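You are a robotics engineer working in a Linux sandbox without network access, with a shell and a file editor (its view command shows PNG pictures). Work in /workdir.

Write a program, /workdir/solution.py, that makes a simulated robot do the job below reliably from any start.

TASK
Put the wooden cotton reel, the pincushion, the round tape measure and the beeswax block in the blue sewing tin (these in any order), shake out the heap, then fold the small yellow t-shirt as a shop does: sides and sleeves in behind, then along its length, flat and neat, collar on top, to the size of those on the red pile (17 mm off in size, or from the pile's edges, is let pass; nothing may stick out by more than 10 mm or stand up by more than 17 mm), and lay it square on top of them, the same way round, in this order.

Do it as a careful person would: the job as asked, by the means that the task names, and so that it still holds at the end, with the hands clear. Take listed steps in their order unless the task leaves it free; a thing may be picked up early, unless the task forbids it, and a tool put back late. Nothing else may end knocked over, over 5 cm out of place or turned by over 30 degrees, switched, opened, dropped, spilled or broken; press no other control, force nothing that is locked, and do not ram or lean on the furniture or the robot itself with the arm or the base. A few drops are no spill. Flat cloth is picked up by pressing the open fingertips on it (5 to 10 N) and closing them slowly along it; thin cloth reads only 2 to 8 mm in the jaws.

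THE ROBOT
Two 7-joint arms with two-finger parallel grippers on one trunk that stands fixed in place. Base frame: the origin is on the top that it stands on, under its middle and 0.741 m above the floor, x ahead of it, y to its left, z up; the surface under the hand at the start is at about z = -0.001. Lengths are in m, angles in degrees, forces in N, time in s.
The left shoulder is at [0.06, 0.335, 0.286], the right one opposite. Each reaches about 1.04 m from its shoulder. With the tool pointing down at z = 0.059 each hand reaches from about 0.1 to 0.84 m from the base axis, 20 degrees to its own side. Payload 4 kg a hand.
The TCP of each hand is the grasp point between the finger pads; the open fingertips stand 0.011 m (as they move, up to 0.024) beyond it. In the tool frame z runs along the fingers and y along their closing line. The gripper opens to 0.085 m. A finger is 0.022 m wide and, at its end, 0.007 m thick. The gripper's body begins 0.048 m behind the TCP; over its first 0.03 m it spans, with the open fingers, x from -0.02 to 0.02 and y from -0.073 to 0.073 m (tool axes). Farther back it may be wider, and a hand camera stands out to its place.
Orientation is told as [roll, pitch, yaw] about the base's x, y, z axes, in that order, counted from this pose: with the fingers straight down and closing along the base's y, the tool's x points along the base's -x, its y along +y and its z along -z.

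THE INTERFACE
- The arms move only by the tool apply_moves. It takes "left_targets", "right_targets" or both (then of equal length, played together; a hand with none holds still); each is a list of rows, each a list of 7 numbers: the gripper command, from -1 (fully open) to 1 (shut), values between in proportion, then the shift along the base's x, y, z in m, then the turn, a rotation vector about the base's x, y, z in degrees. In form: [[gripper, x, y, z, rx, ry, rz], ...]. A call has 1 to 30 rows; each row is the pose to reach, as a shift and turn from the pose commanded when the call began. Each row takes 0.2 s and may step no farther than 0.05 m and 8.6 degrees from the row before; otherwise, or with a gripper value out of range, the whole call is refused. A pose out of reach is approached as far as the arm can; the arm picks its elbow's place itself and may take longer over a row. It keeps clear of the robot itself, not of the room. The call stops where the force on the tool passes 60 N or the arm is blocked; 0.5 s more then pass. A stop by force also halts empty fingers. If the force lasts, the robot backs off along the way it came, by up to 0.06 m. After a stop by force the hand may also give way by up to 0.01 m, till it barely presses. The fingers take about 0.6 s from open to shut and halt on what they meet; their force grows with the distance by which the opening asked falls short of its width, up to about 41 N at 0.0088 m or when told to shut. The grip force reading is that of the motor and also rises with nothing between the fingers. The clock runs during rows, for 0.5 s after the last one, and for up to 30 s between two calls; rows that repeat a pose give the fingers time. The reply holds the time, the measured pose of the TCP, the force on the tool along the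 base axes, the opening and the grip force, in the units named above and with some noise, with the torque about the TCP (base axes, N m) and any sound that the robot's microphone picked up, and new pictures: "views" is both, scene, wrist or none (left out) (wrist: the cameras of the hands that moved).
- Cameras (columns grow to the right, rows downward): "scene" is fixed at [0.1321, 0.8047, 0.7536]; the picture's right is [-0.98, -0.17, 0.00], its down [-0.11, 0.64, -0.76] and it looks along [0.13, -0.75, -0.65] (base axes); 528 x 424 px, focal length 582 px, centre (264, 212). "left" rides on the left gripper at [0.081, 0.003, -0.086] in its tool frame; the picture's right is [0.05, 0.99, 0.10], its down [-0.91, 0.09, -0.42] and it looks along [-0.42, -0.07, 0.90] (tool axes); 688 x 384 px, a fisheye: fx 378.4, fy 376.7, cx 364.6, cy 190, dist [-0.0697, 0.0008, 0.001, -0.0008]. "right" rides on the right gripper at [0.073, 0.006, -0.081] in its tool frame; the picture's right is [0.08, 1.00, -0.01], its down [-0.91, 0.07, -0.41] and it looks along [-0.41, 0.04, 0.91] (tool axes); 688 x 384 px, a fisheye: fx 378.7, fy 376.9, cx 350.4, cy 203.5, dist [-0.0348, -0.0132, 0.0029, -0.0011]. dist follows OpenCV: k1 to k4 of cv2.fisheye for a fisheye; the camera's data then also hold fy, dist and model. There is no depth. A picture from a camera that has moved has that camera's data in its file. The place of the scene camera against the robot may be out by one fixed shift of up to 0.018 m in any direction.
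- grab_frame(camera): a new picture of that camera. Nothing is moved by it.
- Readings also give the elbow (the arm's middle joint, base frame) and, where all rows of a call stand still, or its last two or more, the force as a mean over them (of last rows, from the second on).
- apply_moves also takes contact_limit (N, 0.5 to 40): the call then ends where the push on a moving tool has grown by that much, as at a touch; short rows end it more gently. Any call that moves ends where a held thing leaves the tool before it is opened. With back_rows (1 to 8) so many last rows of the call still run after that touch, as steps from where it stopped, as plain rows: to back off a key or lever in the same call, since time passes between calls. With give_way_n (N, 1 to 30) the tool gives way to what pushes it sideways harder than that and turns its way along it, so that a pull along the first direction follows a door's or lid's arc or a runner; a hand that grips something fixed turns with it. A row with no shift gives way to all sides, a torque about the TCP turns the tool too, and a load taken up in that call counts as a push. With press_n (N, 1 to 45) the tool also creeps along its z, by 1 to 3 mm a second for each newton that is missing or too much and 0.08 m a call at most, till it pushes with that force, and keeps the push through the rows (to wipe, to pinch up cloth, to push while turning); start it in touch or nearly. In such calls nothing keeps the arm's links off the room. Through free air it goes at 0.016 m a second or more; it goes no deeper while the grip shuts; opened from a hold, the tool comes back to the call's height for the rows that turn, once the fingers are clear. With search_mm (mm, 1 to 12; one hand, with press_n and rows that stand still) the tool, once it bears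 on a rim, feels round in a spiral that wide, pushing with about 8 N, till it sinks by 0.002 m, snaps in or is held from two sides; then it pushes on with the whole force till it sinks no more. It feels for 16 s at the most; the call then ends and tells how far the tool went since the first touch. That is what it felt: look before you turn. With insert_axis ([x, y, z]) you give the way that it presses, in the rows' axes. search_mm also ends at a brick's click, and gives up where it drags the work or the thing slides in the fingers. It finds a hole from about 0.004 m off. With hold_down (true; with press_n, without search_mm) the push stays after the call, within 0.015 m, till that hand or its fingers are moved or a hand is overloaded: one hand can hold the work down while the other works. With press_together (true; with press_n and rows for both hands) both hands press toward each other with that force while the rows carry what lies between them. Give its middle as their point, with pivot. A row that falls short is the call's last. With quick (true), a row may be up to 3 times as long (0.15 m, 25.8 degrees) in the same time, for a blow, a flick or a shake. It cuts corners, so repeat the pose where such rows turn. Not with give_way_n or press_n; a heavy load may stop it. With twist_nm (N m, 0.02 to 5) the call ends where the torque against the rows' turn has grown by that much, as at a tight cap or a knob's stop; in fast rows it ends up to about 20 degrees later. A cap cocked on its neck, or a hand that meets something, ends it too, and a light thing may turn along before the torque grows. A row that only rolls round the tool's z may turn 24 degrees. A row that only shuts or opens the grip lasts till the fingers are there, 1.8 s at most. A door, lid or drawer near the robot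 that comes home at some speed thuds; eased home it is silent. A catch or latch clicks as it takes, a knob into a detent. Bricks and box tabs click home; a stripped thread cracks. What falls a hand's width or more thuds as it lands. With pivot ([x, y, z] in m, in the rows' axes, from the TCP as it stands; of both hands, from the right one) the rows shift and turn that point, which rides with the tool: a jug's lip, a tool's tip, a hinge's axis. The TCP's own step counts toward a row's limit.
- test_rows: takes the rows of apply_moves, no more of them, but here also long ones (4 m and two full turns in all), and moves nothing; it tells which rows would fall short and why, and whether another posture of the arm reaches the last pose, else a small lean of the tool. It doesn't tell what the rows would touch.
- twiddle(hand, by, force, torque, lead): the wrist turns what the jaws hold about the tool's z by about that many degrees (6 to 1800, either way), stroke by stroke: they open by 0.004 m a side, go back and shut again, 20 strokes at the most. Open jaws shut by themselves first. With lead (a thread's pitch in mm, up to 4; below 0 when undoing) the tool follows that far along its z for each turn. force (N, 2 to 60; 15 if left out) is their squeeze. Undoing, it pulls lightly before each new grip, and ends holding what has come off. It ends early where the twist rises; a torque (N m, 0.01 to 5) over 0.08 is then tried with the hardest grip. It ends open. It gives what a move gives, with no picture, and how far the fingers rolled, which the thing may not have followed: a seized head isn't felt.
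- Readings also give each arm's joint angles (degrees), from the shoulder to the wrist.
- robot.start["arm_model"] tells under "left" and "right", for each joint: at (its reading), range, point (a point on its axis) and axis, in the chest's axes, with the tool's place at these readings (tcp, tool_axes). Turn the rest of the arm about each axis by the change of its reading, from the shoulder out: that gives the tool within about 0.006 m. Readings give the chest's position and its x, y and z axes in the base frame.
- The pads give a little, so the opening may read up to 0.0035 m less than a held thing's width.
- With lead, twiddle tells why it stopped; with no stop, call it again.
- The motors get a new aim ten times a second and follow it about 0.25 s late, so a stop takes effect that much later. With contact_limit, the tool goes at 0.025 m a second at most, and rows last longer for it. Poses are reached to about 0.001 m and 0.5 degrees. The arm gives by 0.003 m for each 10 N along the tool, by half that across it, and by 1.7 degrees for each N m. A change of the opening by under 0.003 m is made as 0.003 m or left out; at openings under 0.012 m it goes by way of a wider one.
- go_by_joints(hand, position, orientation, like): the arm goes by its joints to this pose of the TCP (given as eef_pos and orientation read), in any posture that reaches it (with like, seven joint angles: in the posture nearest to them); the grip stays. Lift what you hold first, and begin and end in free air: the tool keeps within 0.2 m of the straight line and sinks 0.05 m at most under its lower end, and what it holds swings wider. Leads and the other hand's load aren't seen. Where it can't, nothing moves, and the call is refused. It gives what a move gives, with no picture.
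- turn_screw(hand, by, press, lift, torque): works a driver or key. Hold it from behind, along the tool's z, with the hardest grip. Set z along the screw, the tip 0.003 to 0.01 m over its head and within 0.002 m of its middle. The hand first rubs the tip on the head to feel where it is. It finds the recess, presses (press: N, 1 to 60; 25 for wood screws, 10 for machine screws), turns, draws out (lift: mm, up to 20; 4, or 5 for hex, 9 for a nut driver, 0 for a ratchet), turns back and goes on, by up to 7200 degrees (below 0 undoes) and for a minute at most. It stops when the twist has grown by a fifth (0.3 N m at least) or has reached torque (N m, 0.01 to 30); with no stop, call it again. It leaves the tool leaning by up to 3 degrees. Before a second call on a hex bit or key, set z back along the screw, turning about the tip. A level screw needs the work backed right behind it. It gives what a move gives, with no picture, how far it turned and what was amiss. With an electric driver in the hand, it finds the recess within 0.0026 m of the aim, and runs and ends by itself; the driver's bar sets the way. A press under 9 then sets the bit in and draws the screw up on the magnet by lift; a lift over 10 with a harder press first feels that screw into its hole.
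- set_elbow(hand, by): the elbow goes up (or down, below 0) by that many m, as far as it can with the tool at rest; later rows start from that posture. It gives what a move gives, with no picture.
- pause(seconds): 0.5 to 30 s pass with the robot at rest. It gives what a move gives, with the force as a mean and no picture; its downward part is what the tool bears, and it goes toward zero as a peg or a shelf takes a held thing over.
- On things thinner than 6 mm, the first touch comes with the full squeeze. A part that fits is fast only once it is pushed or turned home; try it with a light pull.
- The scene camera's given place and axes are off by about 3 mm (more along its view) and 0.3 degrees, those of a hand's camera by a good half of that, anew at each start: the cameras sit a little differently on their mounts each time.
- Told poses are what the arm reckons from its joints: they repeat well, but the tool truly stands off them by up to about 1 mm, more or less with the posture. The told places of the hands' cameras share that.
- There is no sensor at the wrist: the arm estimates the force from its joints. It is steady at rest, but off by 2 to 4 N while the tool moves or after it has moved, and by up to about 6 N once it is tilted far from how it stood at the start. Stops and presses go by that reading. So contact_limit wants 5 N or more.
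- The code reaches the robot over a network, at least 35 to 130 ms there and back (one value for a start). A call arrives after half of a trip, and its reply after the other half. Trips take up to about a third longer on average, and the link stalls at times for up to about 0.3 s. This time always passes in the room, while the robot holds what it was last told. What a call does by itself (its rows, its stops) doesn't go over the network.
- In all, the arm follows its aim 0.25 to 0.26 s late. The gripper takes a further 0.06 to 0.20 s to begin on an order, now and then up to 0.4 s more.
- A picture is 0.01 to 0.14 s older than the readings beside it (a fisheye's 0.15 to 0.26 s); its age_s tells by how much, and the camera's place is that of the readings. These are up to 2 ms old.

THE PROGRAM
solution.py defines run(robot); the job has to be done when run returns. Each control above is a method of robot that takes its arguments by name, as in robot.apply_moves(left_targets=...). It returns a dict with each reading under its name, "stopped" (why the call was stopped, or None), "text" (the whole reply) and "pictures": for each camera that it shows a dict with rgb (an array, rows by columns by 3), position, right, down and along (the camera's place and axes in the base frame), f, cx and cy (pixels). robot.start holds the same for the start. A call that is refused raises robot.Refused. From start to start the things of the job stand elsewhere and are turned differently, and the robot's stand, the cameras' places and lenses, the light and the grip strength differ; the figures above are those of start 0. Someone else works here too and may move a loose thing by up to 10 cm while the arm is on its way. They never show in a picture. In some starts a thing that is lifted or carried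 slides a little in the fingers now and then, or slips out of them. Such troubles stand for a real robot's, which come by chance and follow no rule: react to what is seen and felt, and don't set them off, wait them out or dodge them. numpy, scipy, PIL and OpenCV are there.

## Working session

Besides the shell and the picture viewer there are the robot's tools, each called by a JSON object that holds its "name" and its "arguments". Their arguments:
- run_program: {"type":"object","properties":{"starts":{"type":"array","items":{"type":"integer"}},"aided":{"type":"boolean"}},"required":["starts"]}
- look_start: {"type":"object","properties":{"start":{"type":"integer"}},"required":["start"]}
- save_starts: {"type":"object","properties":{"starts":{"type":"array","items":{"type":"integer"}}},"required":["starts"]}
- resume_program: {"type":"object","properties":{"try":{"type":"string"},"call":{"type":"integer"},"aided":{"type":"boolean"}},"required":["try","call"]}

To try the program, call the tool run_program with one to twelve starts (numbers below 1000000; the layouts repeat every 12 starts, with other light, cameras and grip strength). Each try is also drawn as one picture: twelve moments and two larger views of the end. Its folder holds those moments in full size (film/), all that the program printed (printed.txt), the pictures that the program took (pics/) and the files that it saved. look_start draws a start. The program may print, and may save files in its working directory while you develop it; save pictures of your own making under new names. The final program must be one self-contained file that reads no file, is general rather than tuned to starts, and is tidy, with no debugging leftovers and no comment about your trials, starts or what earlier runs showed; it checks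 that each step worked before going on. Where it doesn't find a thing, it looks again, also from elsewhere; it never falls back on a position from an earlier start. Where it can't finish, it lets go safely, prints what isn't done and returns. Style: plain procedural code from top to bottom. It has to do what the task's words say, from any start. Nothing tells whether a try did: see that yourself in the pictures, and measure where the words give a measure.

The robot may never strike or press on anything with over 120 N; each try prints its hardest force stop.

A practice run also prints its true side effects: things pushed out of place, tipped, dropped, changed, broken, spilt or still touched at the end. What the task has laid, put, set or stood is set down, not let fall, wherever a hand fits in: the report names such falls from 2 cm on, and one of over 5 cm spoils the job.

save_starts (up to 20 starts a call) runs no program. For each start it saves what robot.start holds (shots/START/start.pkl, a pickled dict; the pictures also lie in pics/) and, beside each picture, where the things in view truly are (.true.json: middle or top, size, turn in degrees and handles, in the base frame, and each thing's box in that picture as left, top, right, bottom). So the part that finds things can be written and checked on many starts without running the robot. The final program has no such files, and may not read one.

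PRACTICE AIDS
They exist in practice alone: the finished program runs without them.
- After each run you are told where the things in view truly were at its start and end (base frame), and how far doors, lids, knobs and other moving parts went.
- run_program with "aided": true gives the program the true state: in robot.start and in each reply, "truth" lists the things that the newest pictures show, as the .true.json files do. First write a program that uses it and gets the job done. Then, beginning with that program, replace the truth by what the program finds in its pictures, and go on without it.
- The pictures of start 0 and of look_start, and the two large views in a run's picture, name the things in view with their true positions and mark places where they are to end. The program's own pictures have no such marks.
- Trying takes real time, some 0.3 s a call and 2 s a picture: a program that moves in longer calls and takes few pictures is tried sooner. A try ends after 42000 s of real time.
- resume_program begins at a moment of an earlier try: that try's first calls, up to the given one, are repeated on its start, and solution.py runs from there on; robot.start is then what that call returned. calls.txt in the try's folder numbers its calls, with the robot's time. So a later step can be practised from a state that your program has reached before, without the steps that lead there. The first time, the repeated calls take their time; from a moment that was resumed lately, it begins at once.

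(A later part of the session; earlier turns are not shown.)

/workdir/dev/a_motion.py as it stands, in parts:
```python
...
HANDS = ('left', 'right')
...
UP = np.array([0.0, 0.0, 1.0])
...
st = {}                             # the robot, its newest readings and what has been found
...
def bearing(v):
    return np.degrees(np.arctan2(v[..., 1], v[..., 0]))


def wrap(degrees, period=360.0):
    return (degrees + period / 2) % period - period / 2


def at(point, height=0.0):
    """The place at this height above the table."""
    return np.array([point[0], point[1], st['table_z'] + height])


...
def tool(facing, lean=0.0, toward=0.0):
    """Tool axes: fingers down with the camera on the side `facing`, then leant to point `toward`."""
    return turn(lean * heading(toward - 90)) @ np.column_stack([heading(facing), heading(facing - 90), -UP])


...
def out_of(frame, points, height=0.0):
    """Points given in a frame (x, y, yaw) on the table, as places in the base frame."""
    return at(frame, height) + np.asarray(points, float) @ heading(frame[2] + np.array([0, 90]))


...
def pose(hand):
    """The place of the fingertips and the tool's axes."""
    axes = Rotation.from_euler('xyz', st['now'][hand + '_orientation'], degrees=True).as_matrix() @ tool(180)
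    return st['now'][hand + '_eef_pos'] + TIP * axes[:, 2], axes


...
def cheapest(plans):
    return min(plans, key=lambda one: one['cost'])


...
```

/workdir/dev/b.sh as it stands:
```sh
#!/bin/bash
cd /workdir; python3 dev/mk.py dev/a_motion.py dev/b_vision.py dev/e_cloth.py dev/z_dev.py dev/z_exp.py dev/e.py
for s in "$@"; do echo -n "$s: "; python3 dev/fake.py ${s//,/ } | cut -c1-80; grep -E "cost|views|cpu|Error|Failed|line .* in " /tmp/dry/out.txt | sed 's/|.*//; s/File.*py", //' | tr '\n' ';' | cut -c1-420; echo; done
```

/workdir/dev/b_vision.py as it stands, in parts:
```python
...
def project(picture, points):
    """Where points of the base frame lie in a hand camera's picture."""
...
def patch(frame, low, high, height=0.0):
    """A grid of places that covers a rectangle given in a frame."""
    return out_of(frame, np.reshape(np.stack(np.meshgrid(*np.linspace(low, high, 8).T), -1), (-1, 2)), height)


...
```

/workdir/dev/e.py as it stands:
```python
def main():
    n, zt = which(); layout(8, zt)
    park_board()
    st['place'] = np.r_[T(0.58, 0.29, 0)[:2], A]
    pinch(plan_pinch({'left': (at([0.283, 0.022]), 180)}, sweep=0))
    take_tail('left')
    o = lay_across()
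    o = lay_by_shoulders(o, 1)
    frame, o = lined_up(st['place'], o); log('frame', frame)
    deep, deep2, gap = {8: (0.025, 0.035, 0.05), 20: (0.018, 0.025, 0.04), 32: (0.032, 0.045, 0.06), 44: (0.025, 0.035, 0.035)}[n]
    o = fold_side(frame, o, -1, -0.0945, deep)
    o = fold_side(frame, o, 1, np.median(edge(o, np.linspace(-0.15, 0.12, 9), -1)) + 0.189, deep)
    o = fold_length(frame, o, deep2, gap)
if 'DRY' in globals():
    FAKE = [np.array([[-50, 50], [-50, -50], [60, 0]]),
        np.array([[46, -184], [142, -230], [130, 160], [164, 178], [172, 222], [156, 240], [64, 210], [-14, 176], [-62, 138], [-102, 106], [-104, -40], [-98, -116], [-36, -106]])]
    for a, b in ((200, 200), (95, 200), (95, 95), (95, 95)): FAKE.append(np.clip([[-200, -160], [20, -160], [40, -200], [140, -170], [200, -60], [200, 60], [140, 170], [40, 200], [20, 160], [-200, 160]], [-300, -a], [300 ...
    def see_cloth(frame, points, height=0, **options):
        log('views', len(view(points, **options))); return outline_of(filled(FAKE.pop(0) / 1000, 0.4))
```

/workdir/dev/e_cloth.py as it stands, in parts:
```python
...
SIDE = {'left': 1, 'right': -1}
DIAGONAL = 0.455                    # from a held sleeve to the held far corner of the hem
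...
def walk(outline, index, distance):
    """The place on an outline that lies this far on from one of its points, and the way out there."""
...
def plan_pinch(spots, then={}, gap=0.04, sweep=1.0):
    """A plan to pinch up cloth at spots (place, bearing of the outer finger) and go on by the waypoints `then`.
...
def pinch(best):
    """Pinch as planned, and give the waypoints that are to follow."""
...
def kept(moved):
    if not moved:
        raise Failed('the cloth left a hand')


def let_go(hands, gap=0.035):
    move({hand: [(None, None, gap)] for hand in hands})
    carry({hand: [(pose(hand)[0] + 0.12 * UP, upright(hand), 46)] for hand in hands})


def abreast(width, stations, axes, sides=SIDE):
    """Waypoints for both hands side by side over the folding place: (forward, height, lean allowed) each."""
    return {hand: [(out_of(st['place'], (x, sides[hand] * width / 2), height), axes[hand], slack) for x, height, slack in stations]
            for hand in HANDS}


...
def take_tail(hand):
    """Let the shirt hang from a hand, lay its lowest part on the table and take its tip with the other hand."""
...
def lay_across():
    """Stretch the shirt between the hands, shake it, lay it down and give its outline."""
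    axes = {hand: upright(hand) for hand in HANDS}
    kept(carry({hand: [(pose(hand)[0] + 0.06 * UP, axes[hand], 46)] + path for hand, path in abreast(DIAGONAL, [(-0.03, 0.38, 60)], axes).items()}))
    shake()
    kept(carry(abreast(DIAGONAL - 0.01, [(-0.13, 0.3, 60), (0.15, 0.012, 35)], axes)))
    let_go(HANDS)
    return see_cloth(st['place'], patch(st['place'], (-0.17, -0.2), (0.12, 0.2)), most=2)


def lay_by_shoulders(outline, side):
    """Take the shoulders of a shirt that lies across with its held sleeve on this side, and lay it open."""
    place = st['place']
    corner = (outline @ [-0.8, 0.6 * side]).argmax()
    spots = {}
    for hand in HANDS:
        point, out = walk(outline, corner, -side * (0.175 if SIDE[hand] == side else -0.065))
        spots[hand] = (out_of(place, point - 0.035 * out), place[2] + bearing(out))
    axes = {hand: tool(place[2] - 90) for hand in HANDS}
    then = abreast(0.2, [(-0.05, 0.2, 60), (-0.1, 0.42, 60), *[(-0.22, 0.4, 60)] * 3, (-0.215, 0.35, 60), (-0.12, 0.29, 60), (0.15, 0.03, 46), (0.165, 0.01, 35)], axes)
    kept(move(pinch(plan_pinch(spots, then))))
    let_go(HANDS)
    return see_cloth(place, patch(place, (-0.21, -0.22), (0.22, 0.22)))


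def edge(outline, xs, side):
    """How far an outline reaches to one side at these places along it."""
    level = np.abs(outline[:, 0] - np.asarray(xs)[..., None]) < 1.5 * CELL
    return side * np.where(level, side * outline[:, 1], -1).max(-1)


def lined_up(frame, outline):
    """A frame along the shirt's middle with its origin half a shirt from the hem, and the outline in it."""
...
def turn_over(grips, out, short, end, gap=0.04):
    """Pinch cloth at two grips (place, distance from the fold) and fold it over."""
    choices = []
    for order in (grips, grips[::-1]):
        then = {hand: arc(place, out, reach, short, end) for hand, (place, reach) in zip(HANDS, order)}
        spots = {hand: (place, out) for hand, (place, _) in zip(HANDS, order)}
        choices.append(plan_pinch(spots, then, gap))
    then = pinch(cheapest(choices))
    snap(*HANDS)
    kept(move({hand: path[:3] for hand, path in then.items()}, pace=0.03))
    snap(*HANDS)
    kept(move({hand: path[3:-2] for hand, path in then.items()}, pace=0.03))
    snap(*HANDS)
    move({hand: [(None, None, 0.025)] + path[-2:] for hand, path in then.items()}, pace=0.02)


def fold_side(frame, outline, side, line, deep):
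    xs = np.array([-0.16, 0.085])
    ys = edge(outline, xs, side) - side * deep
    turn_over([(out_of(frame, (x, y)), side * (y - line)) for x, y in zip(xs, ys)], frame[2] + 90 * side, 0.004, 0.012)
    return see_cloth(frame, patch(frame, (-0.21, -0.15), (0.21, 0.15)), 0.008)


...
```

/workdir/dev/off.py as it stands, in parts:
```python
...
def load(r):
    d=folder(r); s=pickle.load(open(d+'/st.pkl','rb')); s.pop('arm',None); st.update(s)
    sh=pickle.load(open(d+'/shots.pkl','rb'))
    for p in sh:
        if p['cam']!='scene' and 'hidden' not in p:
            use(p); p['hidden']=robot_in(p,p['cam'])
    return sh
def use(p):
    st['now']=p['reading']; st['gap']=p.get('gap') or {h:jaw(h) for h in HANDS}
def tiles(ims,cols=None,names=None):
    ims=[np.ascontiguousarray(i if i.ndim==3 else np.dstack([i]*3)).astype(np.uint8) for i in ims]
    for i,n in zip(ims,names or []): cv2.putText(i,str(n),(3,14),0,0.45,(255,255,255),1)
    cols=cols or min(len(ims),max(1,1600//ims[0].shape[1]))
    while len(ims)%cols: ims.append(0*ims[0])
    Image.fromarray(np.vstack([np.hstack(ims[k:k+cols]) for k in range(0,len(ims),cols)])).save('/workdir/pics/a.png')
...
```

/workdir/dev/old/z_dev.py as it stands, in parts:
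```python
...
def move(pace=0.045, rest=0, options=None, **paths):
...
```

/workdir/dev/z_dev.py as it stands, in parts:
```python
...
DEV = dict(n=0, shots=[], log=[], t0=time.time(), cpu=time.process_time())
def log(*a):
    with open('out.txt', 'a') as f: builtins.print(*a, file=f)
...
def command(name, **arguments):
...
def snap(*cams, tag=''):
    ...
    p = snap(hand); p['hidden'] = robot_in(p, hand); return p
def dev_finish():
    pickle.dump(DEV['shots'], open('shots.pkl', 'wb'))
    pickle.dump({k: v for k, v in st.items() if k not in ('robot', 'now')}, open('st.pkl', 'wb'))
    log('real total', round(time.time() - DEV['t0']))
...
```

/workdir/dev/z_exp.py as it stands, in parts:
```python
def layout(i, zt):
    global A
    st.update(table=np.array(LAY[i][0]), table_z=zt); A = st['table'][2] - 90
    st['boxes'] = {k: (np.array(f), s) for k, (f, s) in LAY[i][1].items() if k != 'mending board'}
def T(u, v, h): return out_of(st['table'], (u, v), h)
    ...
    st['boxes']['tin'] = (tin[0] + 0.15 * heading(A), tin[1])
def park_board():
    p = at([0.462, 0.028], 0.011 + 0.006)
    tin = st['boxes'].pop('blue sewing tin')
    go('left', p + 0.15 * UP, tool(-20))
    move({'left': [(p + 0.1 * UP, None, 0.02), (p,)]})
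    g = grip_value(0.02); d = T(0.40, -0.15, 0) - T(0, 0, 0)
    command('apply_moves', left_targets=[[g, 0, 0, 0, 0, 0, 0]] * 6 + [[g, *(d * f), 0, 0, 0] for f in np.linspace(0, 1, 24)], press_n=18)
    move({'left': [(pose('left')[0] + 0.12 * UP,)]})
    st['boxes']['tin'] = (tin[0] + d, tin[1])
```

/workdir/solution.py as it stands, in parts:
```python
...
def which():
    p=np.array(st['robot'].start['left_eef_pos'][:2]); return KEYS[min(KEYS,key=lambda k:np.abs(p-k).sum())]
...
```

View /workdir/pics/a.png

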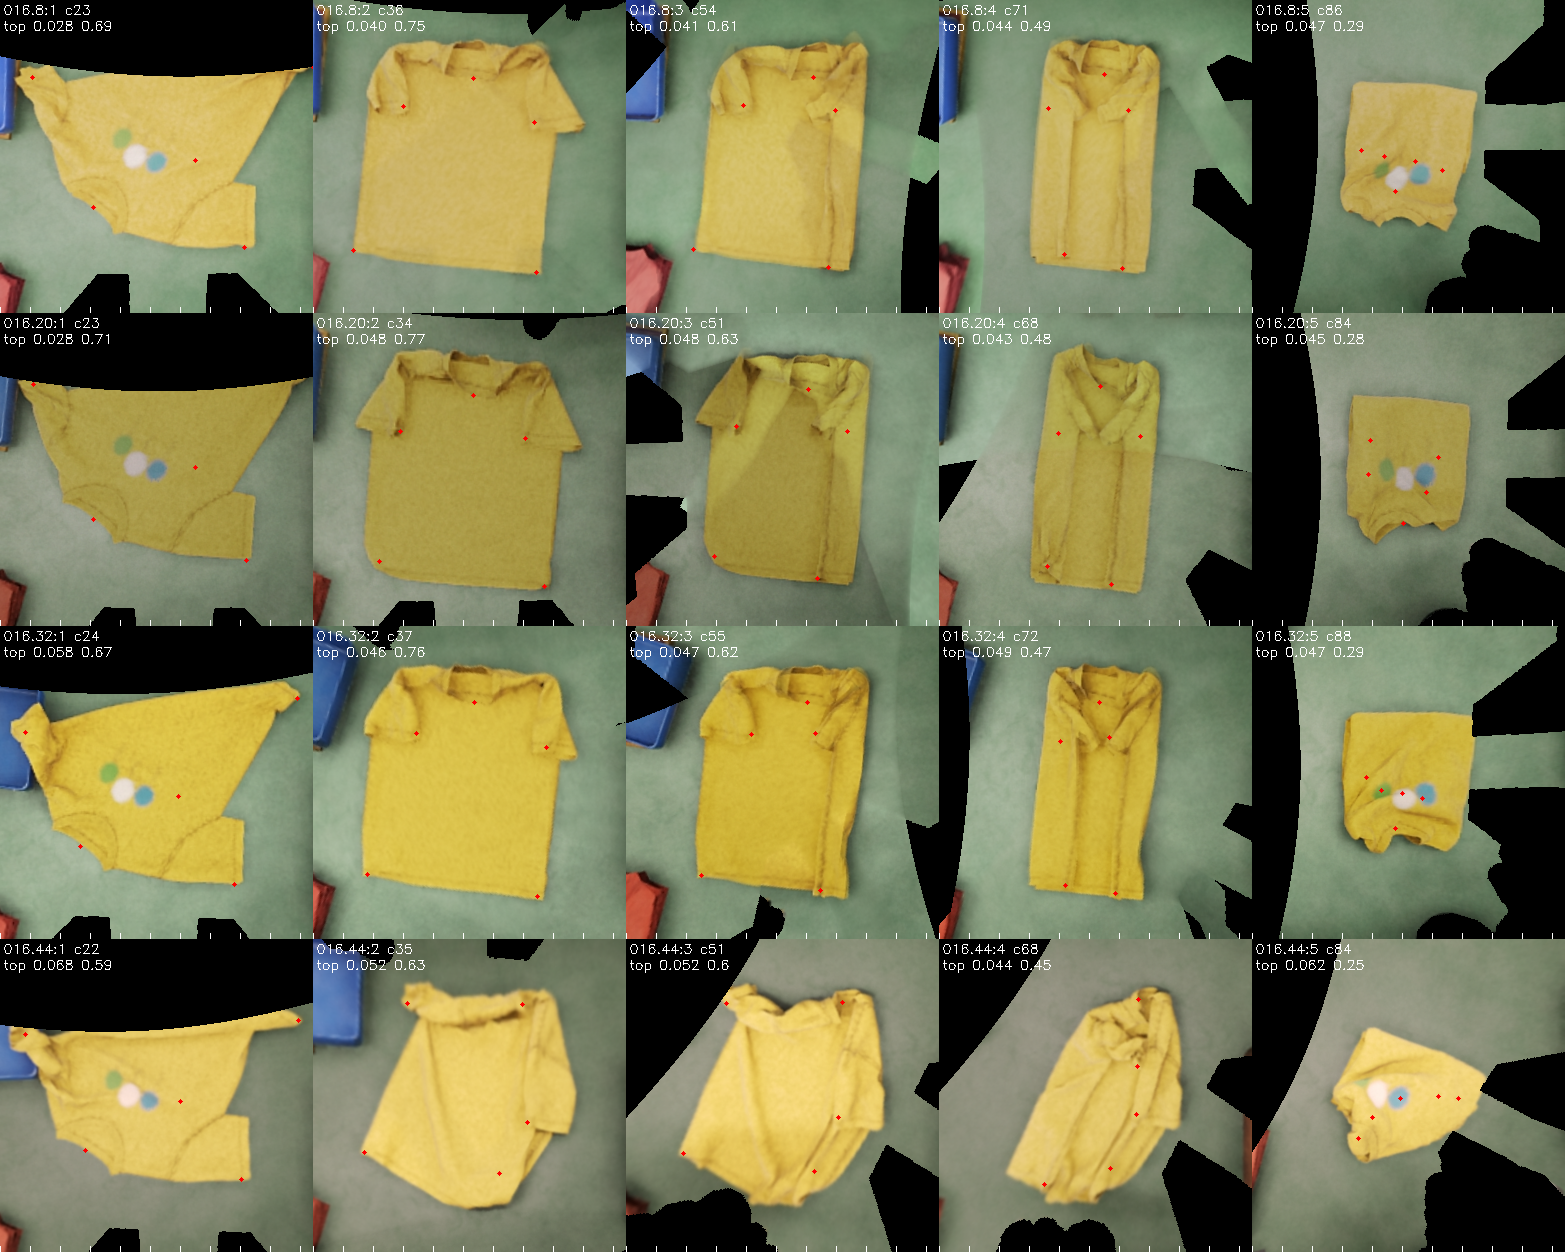

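```bash
cd /workdir; python3 - <<'E'
exec(open('/workdir/dev/off.py').read())
ims=[];names=[]
for r in ('016.8','016.20','016.32'):
    sh=load(r); low=[(i,p) for i,p in enumerate(sh) if p['cam']!='scene' and p['position'][2]<0.25]
    for k in (2,4,9,12,14,16):
        i,p=low[k]; c=project(p,pose_of:=(use(p),pose(p['cam'])[0])[1]).astype(int)
        ims.append(p['rgb'][c[1]-170:c[1]+70,c[0]-130:c[0]+130].copy()); names.append(f'{r}:{i}')
tiles(ims,6,names)
E
```

```text
(no output)
```

View /workdir/pics/a.png

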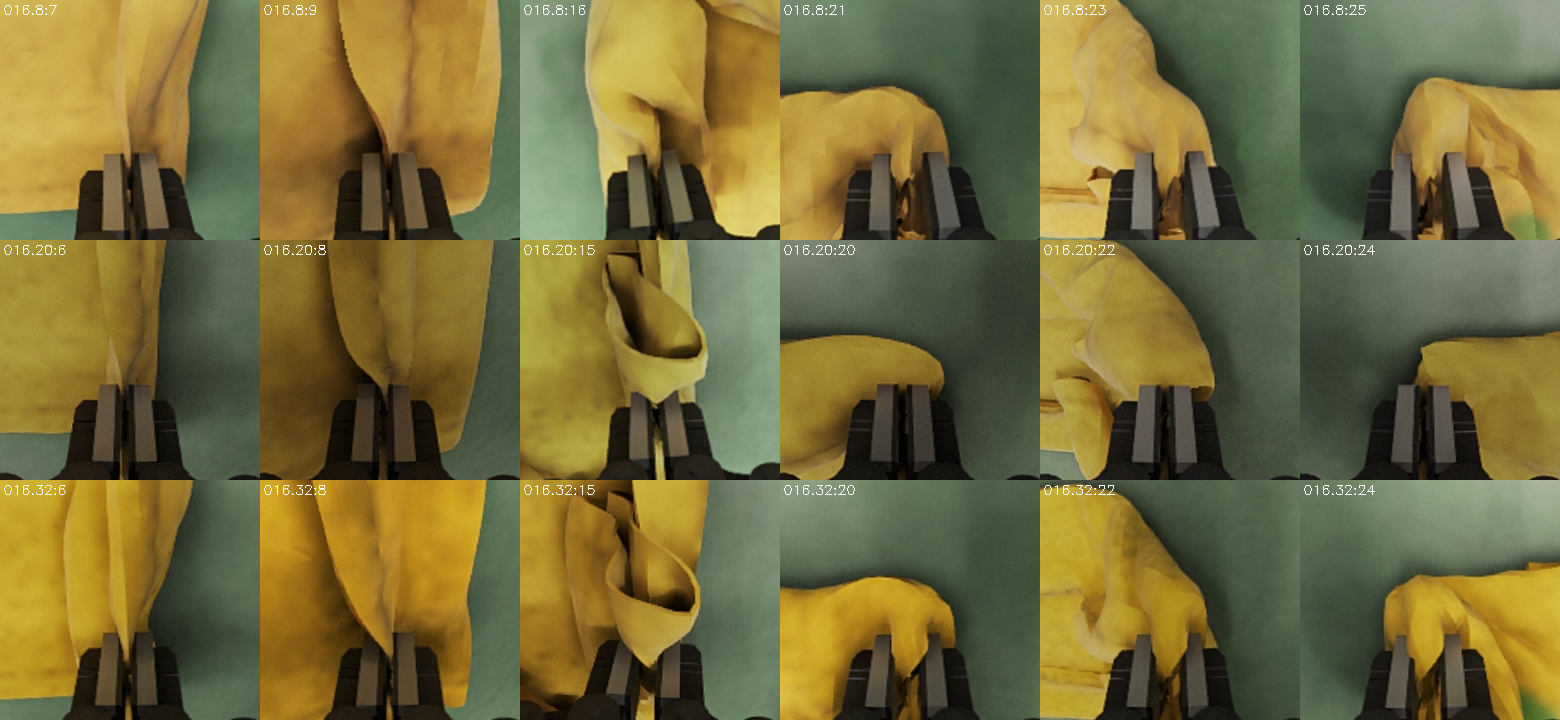

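```bash
cd /workdir; python3 - <<'E'
s=open('dev/e_cloth.py').read()
s=s.replace("abreast(DIAGONAL, [(-0.03, 0.38, 60)], axes)","abreast(DIAGONAL, [(0.0, 0.37, 60)], axes)")
s=s.replace("[(-0.13, 0.3, 60), (0.15, 0.012, 35)]","[(0.15, 0.3, 60), (0.15, 0.26, 60), (-0.13, 0.02, 35)]")
s=s.replace("patch(st['place'], (-0.17, -0.2), (0.12, 0.2)), most=2)","patch(st['place'], (-0.12, -0.2), (0.18, 0.2)), most=2)")
a=s.index('def lay_by_shoulders'); b=s.index('def edge')
s=s[:a]+'''def lay_by_shoulders(outline, side, wide, deep):
    """Take the shoulders of a shirt that lies across with its held sleeve on this side, and lay it open."""
    place = st['place']
    cuff = (outline @ [0.8, -0.6 * side]).argmax()
    spots = {}
    for hand in HANDS:
        point, out = walk(outline, cuff, side * (0.29 + SIDE[hand] * side * (0.072 + wide)))
        spots[hand] = (out_of(place, point - deep * out), place[2] + bearing(out))
    axes = {hand: tool(place[2] + 90) for hand in HANDS}
    then = abreast(0.12 + 1.8 * wide, [(0.03, 0.15, 60), (-0.1, 0.42, 60), *[(-0.23, 0.41, 60)] * 3, (-0.22, 0.36, 60), (-0.12, 0.3, 60),
                                       (0.15, 0.06, 46), (0.165, 0.008, 35)], axes)
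    kept(move(pinch(plan_pinch(spots, then))))
    let_go(HANDS)
    return see_cloth(place, patch(place, (-0.21, -0.22), (0.22, 0.22)))


'''+s[b:]
s=s.replace('''    xs = np.array([-0.16, 0.085])
''','''    sleeve = np.arange(0.03, 0.13, 0.004)
    xs = np.array([-0.16, sleeve[(ndimage.uniform_filter1d(side * edge(outline, sleeve, side), 7) + 0.15 * sleeve).argmax()]])
''')
s=s.replace('''    snap(*HANDS)
    kept(move({hand: path[:3] for hand, path in then.items()}, pace=0.03))
    snap(*HANDS)
    kept(move({hand: path[3:-2] for hand, path in then.items()}, pace=0.03))
    snap(*HANDS)
''','''    kept(move({hand: path[:-2] for hand, path in then.items()}, pace=0.03))
''')
s+='''

def fold_hem(frame, outline, deep, gap):
    ys = np.array([-0.07, 0.07]) + (edge(outline, -0.15, 1) + edge(outline, -0.15, -1)) / 2
    xs = edge(outline[:, ::-1], ys, -1) + deep
    line = outline[:, 0].max() - 0.229 - 0.007
    turn_over([(out_of(frame, (x, y), 0.003), line - x) for x, y in zip(xs, ys)], frame[2] + 180, 0.004, 0.02, gap)
    return see_cloth(frame, patch(frame, (-0.04, -0.12), (0.22, 0.12)), 0.015, heights=(0.33, 0.42))


def lay_on_pile(frame, outline, end, deep, gap, low):
    pile, top = st['pile'], 0.042
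    y = (outline[:, 1].min() + outline[:, 1].max()) / 2
    x = edge(outline[:, ::-1], y, end) - end * deep
    out = frame[2] + 90 - 90 * end
    start, choices = out_of(frame, (x, y), 0.004), []
    for way in (1, -1):
        swing = wrap(pile[2] - frame[2]) + 180 * way
        axes = tool(out + 90 + swing)
        if low:
            path = [(start + 0.08 * UP, tool(out + 90), 35)] + [(T(0.75 - 0.17 * np.cos(a), 0.33 - 0.05 * np.sin(a), 0.15), tool(out + 90 + swing * a / np.pi), 46) for a in np.pi * np.array([0.33, 0.66, 1])]
            path += [(out_of(pile, (fx, 0), top + h), axes, 46) for fx, h in ((0.1, 0.11), (-0.08, 0.06), (deep - 0.115, 0.012))]
            if way < 0: continue
        else:
            high, over = out_of(frame, (x - end * 0.1, y), 0.27), out_of(pile, (0.15, 0), top + 0.23)
            path = [(start + 0.08 * UP, tool(out + 90), 35)] + [(high + f * (over - high), tool(out + 90 + swing * f), 46) for f in (0, 0.33, 0.66, 1, 1)]
            path += [(out_of(pile, (fx, 0), top + h), axes, 46) for fx, h in ((0.11, 0.2), (0.03, 0.15), (-0.07, 0.06), (deep - 0.115, 0.012))]
        choices.append(plan_pinch({'left': (start, out)}, {'left': path}, gap))
    then = pinch(cheapest(choices))
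    kept(move({'left': then['left'][:-6]}, pace=0.03))
    snap('scene', 'left')
    kept(move({'left': then['left'][-6:]}, pace=0.03))
    let_go(['left'], 0.025)
    return see_cloth(pile, patch(pile, (-0.13, -0.12), (0.13, 0.12), 0.05), 0.055, heights=(0.33, 0.42))
'''
open('dev/e_cloth.py','w').write(s)
s=open('dev/z_exp.py').read()
s=s.replace("def park_board():","def park_board(push=18, calls=1):")
s=s.replace("    command('apply_moves', left_targets=[[g, 0, 0, 0, 0, 0, 0]] * 6 + [[g, *(d * f), 0, 0, 0] for f in np.linspace(0, 1, 24)], press_n=18)\n",
"""    command('apply_moves', left_targets=[[g, 0, 0, 0, 0, 0, 0]] * 8, press_n=abs(push))
    for _ in range(calls): command('apply_moves', left_targets=[[g, *(d * f / calls / 30), 0, 0, 0] for f in range(1, 31)], **(dict(press_n=push) if push > 0 else {}))
""")
open('dev/z_exp.py','w').write(s)
s=open('dev/z_dev.py').read()
s=s.replace("def dev_finish","""_view = view
def view(points, **options):
    ps = _view(points, **options)
    for p in ps: p.update(group=DEV['n'], mid=points.mean(0), level=max(0.008, points[0, 2] - st['table_z']))
    return ps
def dev_finish""")
open('dev/z_dev.py','w').write(s)
s=open('dev/e.py').read()
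a=s.index("if 'DRY'")
s='''def main():
    n, zt = which(); layout(8, zt)
    push, calls, wide, sd, end, deep2, low = {8: (10, 2, 0.03, 0.02, 1, 0.03, 0), 20: (18, 3, 0.06, 0.02, 1, 0.022, 1), 32: (10, 4, 0.085, 0.02, -1, 0.03, 0),
                                          44: (-15, 2, 0.085, 0.028, 1, 0.03, 1), 56: (30, 3, 0.06, 0.015, -1, 0.04, 0), 68: (-15, 4, 0.11, 0.02, 1, 0.04, 0)}[n]
    park_board(push, calls)
    st['place'] = np.r_[T(0.58, 0.29, 0)[:2], A]; st['pile'] = np.array([0.273, 0.348, -25])
    pinch(plan_pinch({'left': (at([0.283, 0.022]), 180)}, sweep=0))
    take_tail('left')
    o = lay_across()
    o = lay_by_shoulders(o, 1, wide, sd)
    frame, o = lined_up(st['place'], o); log('frame', frame)
    o = fold_side(frame, o, -1, -0.0945, 0.02)
    o = fold_side(frame, o, 1, np.median(edge(o, np.linspace(-0.15, 0.12, 9), -1)) + 0.189, 0.02)
    o = (fold_length if end > 0 else fold_hem)(frame, o, deep2, 0.05)
    lay_on_pile(frame, o, end, 0.03, 0.05, low)
'''+s[a:].replace("[-98, -116], [-36, -106]])]","[-98, -116], [-36, -106]]) * [-1, 1]]").replace("    def see_cloth","    FAKE[-1] = np.array([[-260, -95], [-30, -95], [-30, 95], [-260, 95]]); FAKE.append(FAKE[-1])\n    def see_cloth").replace("        log('views'","        if len(FAKE) == 2 and which()[0] in (32, 56): FAKE[0] = FAKE[0] + [230, 0]\n        log('views'")
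open('dev/e.py','w').write(s)
E
sed -i 's/"cost|views|cpu|/"cost|/' dev/b.sh; dev/b.sh 8 20 32 44 56 68; grep apply /tmp/dry/out.txt | tail -4 | cut -c1-200
```

```text
8: views 2

20: views 2

32: views 2

44: views 2

56: views 2

68: views 2

[73] apply 0s t 210.6 +2.1 | l [0.409 0.285 0.267] lean 0 gap 0.003 F [0.0, 0.0, 0.0] q [36, 8, 33, 103, -4, 71, -67]
[76] apply 0s t 214.1 +3.5 | l [0.196 0.384 0.049] lean 35 gap 0.003 F [0.0, 0.0, 0.0] q [-3, 41, 37, 129, -24, 57, -4]
[77] apply 0s t 215.0 +0.9 | l [0.196 0.384 0.049] lean 35 gap 0.025 F [0.0, 0.0, 0.0] q [-3, 41, 37, 129, -24, 57, -4]
[78] apply 0s t 216.5 +1.5 | l [0.196 0.384 0.169] lean 25 gap 0.025 F [0.0, 0.0, 0.0] q [13, 12, 48, 128, -8, 69, -23]
```

{"name": "run_program", "arguments": {"starts": [8,20,32,44,56,68], "aided": true}}

```text
start 8: the program ran to its end; ended at 114 s after 33 calls; force stops 1, the hardest at 60 N; side effects: notions board was pushed out of place; mended tee is still touched; picture: runs/017_start8/film.png
truly, at the start (base frame, m): wooden cotton reel middle [0.518, -0.006, 0.032], turned -38.0 degrees; blue sewing tin inside top [0.421, -0.092, 0.015], turned 76.0 degrees; pincushion middle [0.519, 0.073, 0.031], turned 48.0 degrees; round tape measure middle [0.454, 0.085, 0.02], turned 134.0 degrees; beeswax block middle [0.406, 0.021, 0.021], turned -32.0 degrees; small yellow t-shirt middle [0.178, -0.023, 0.032], its own corners (two of the hem, then the upper outer ends) [[0.179, -0.104, 0.001], [0.174, -0.031, 0.001], [0.283, 0.022, 0.001], [0.098, -0.076, 0.001]], the middle of its top edge [0.205, 0.061, 0.006], 21% lying open; blue sewing tin middle [0.421, -0.092, 0.029], turned 76.0 degrees; mending board middle [0.451, -0.027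, 0.006], turned -110.0 degrees; folded red t-shirt middle [0.273, 0.348, 0.031], turned -115.0 degrees; folded red t-shirt middle [0.271, 0.339, 0.01], turned -117.0 degrees; dark willow basket middle [0.268, -0.4, 0.038], turned -14.0 degrees
truly, at the end (base frame, m): wooden cotton reel middle [0.618, 0.132, 0.032], turned -37.0 degrees; blue sewing tin inside top [0.531, -0.012, 0.015], turned 60.0 degrees; pincushion middle [0.641, 0.219, 0.031], turned 16.0 degrees; round tape measure middle [0.544, 0.213, 0.02], turned 135.0 degrees; beeswax block middle [0.504, 0.156, 0.021], turned -30.0 degrees; small yellow t-shirt middle [0.368, -0.117, 0.018], its own corners (two of the hem, then the upper outer ends) [[0.235, -0.209, 0.002], [0.297, -0.056, 0.001], [0.356, -0.031, 0.018], [0.464, -0.179, 0.001]], the middle of its top edge [0.538, -0.151, 0.001], 34% lying open; blue sewing tin middle [0.531, -0.012, 0.029], turned 60.0 degrees; mending board middle [0.552, 0.113, 0.006], turned -109.0 degrees; dark willow basket middle [0.268, -0.4, 0.038], turned -14.0 degrees

start 20: the program ran to its end; ended at 129 s after 37 calls; force stops 0; side effects: notions board was pushed out of place; picture: runs/017_start20/film.png
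truly, at the start (base frame, m): wooden cotton reel middle [0.518, -0.006, 0.027], turned -38.0 degrees; blue sewing tin inside top [0.421, -0.092, 0.01], turned 76.0 degrees; pincushion middle [0.519, 0.073, 0.026], turned 48.0 degrees; round tape measure middle [0.454, 0.085, 0.015], turned 134.0 degrees; beeswax block middle [0.406, 0.021, 0.016], turned -32.0 degrees; small yellow t-shirt middle [0.178, -0.023, 0.027], its own corners (two of the hem, then the upper outer ends) [[0.179, -0.104, -0.004], [0.174, -0.031, -0.004], [0.283, 0.022, -0.004], [0.098, -0.076, -0.004]], the middle of its top edge [0.205, 0.061, 0.0], 21% lying open; blue sewing tin middle [0.421, -0.092, 0.023], turned 76.0 degrees; mending board middle [0.451, -0.027, 0.0], turned -110.0 degrees; folded red t-shirt middle [0.273, 0.348, 0.026], turned -115.0 degrees; dark willow basket middle [0.268, -0.4, 0.032], turned -14.0 degrees; folded red t-shirt middle [0.271, 0.339, 0.005], turned -117.0 degrees
truly, at the end (base frame, m): wooden cotton reel middle [0.726, 0.271, 0.027], turned -39.0 degrees; blue sewing tin inside top [0.624, 0.184, 0.01], turned 74.0 degrees; pincushion middle [0.733, 0.353, 0.026], turned 36.0 degrees; round tape measure middle [0.634, 0.33, 0.015], turned 136.0 degrees; beeswax block middle [0.612, 0.298, 0.016], turned -32.0 degrees; small yellow t-shirt middle [0.403, 0.065, 0.008], its own corners (two of the hem, then the upper outer ends) [[0.361, 0.009, -0.002], [0.282, 0.212, -0.003], [0.545, 0.109, 0.008], [0.334, 0.1, -0.002]], the middle of its top edge [0.546, 0.05, -0.003], 42% lying open; dark willow basket middle [0.268, -0.4, 0.032], turned -14.0 degrees; blue sewing tin middle [0.624, 0.184, 0.023], turned 74.0 degrees

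start 32: the program ran to its end; ended at 111 s after 32 calls; force stops 0; side effects: notions board was pushed out of place; mended tee is still touched; picture: runs/017_start32/film.png
truly, at the start (base frame, m): wooden cotton reel middle [0.518, -0.006, 0.028], turned -38.0 degrees; blue sewing tin inside top [0.421, -0.092, 0.011], turned 76.0 degrees; pincushion middle [0.519, 0.073, 0.027], turned 48.0 degrees; round tape measure middle [0.454, 0.085, 0.016], turned 134.0 degrees; beeswax block middle [0.406, 0.021, 0.017], turned -32.0 degrees; small yellow t-shirt middle [0.178, -0.023, 0.028], its own corners (two of the hem, then the upper outer ends) [[0.179, -0.104, -0.002], [0.174, -0.031, -0.002], [0.283, 0.022, -0.003], [0.098, -0.076, -0.003]], the middle of its top edge [0.205, 0.061, 0.002], 21% lying open; blue sewing tin middle [0.421, -0.092, 0.025], turned 76.0 degrees; folded red t-shirt middle [0.273, 0.348, 0.027], turned -115.0 degrees; folded red t-shirt middle [0.271, 0.339, 0.006], turned -117.0 degrees; mending board middle [0.451, -0.027, 0.002], turned -110.0 degrees
truly, at the end (base frame, m): wooden cotton reel middle [0.576, 0.067, 0.028], turned -37.0 degrees; blue sewing tin inside top [0.429, -0.048, 0.011], turned 87.0 degrees; pincushion middle [0.596, 0.153, 0.027], turned 22.0 degrees; round tape measure middle [0.51, 0.157, 0.016], turned 135.0 degrees; beeswax block middle [0.464, 0.092, 0.017], turned -31.0 degrees; small yellow t-shirt middle [0.358, -0.016, 0.016], its own corners (two of the hem, then the upper outer ends) [[0.231, -0.237, -0.001], [0.381, -0.066, 0.045], [0.399, 0.225, 0.022], [0.469, -0.172, 0.003]], the middle of its top edge [0.491, 0.028, 0.029], 54% lying open; blue sewing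 tin middle [0.429, -0.048, 0.025], turned 87.0 degrees; mending board middle [0.509, 0.045, 0.002], turned -109.0 degrees; folded red t-shirt middle [0.273, 0.348, 0.027], turned -115.0 degrees; folded red t-shirt middle [0.271, 0.339, 0.006], turned -117.0 degrees; dark willow basket middle [0.268, -0.4, 0.034], turned -14.0 degrees

start 44: the program ran to its end; ended at 180 s after 58 calls; force stops 0; side effects: notions board was pushed out of place; picture: runs/017_start44/film.png
truly, at the start (base frame, m): wooden cotton reel middle [0.518, -0.006, 0.032], turned -38.0 degrees; blue sewing tin inside top [0.421, -0.092, 0.015], turned 75.0 degrees; pincushion middle [0.52, 0.073, 0.031], turned 48.0 degrees; round tape measure middle [0.454, 0.085, 0.02], turned 134.0 degrees; beeswax block middle [0.406, 0.021, 0.021], turned -32.0 degrees; small yellow t-shirt middle [0.178, -0.023, 0.031], its own corners (two of the hem, then the upper outer ends) [[0.179, -0.104, 0.001], [0.174, -0.031, 0.001], [0.283, 0.022, 0.001], [0.098, -0.076, 0.001]], the middle of its top edge [0.205, 0.061, 0.005], 21% lying open; blue sewing tin middle [0.421, -0.092, 0.028], turned 75.0 degrees; mending board middle [0.451, -0.027, 0.005], turned -110.0 degrees; folded red t-shirt middle [0.273, 0.348, 0.031], turned -115.0 degrees; folded red t-shirt middle [0.271, 0.338, 0.01], turned -117.0 degrees; dark willow basket middle [0.268, -0.4, 0.037], turned -14.0 degrees
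truly, at the end (base frame, m): wooden cotton reel middle [0.718, 0.277, 0.032], turned -36.0 degrees; blue sewing tin inside top [0.568, -0.032, 0.012], turned 78.0 degrees; pincushion middle [0.733, 0.361, 0.031], turned 25.0 degrees; round tape measure middle [0.635, 0.348, 0.02], turned 141.0 degrees; beeswax block middle [0.605, 0.3, 0.021], turned -29.0 degrees; small yellow t-shirt middle [0.447, -0.069, 0.006], its own corners (two of the hem, then the upper outer ends) [[0.217, -0.053, 0.016], [0.249, 0.019, 0.018], [0.519, -0.099, 0.022], [0.54, -0.072, 0.004]], the middle of its top edge [0.64, -0.114, 0.001], 56% lying open; blue sewing tin middle [0.569, -0.03, 0.025], turned 78.0 degrees

start 56: the program ran to its end; ended at 108 s after 32 calls; force stops 0; side effects: notions board was pushed out of place; mended tee is still touched; picture: runs/017_start56/film.png
truly, at the start (base frame, m): wooden cotton reel middle [0.518, -0.006, 0.024], turned -38.0 degrees; blue sewing tin inside top [0.421, -0.092, 0.007], turned 76.0 degrees; pincushion middle [0.519, 0.073, 0.023], turned 48.0 degrees; round tape measure middle [0.454, 0.085, 0.012], turned 134.0 degrees; beeswax block middle [0.406, 0.021, 0.013], turned -32.0 degrees; small yellow t-shirt middle [0.178, -0.023, 0.023], its own corners (two of the hem, then the upper outer ends) [[0.179, -0.104, -0.007], [0.174, -0.031, -0.007], [0.283, 0.022, -0.007], [0.098, -0.076, -0.007]], the middle of its top edge [0.205, 0.061, -0.003], 21% lying open; blue sewing tin middle [0.421, -0.092, 0.02], turned 76.0 degrees; folded red t-shirt middle [0.273, 0.348, 0.023], turned -115.0 degrees; folded red t-shirt middle [0.271, 0.339, 0.002], turned -117.0 degrees; mending board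 middle [0.451, -0.027, -0.003], turned -110.0 degrees; dark willow basket middle [0.268, -0.4, 0.029], turned -14.0 degrees
truly, at the end (base frame, m): wooden cotton reel middle [0.664, 0.179, 0.024], turned -32.0 degrees; blue sewing tin inside top [0.441, -0.025, -0.004], turned 76.0 degrees; pincushion middle [0.682, 0.265, 0.023], turned 17.0 degrees; round tape measure middle [0.573, 0.24, 0.012], turned 133.0 degrees; beeswax block middle [0.519, 0.19, 0.008], turned -15.0 degrees; small yellow t-shirt middle [0.368, -0.02, 0.006], its own corners (two of the hem, then the upper outer ends) [[0.235, -0.25, -0.002], [0.391, -0.077, 0.048], [0.396, 0.22, 0.009], [0.513, -0.15, -0.007]], the middle of its top edge [0.49, 0.031, 0.029], 57% lying open; blue sewing tin middle [0.441, -0.025, 0.009], turned 76.0 degrees; mending board middle [0.644, 0.23, -0.003], turned -105.0 degrees; folded red t-shirt middle [0.273, 0.348, 0.023], turned -115.0 degrees; folded red t-shirt middle [0.271, 0.339, 0.002], turned -117.0 degrees; dark willow basket middle [0.268, -0.4, 0.029], turned -14.0 degrees

start 68: the program ran to its end; ended at 232 s after 67 calls; force stops 0; side effects: notions board was pushed out of place; mended tee is still touched; picture: runs/017_start68/film.png
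truly, at the start (base frame, m): wooden cotton reel middle [0.518, -0.006, 0.027], turned -38.0 degrees; blue sewing tin inside top [0.421, -0.092, 0.01], turned 76.0 degrees; pincushion middle [0.519, 0.073, 0.026], turned 48.0 degrees; round tape measure middle [0.454, 0.085, 0.015], turned 134.0 degrees; beeswax block middle [0.406, 0.021, 0.016], turned -32.0 degrees; small yellow t-shirt middle [0.178, -0.023, 0.026], its own corners (two of the hem, then the upper outer ends) [[0.179, -0.104, -0.004], [0.174, -0.031, -0.004], [0.283, 0.022, -0.004], [0.098, -0.076, -0.004]], the middle of its top edge [0.205, 0.061, 0.0], 21% lying open; blue sewing tin middle [0.421, -0.092, 0.023], turned 76.0 degrees; mending board middle [0.451, -0.027, 0.0], turned -110.0 degrees; folded red t-shirt middle [0.273, 0.348, 0.026], turned -115.0 degrees; dark willow basket middle [0.268, -0.4, 0.032], turned -14.0 degrees; folded red t-shirt middle [0.271, 0.339, 0.005], turned -117.0 degrees
truly, at the end (base frame, m): wooden cotton reel middle [0.642, 0.156, 0.027], turned -38.0 degrees; blue sewing tin inside top [0.457, -0.084, 0.015], turned 50.0 degrees; pincushion middle [0.65, 0.232, 0.026], turned 39.0 degrees; round tape measure middle [0.57, 0.246, 0.015], turned 144.0 degrees; beeswax block middle [0.533, 0.196, 0.016], turned -21.0 degrees; small yellow t-shirt middle [0.414, -0.097, 0.013], its own corners (two of the hem, then the upper outer ends) [[0.375, 0.068, 0.004], [0.459, 0.02, 0.006], [0.468, -0.078, 0.023], [0.351, -0.194, 0.0]], the middle of its top edge [0.499, -0.153, 0.002], 26% lying open; blue sewing tin middle [0.459, -0.084, 0.028], turned 50.0 degrees; mending board middle [0.575, 0.134, 0.0], turned -110.0 degrees; folded red t-shirt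 middle [0.273, 0.348, 0.026], turned -115.0 degrees; folded red t-shirt middle [0.271, 0.339, 0.005], turned -117.0 degrees; dark willow basket middle [0.268, -0.4, 0.032], turned -14.0 degrees
```

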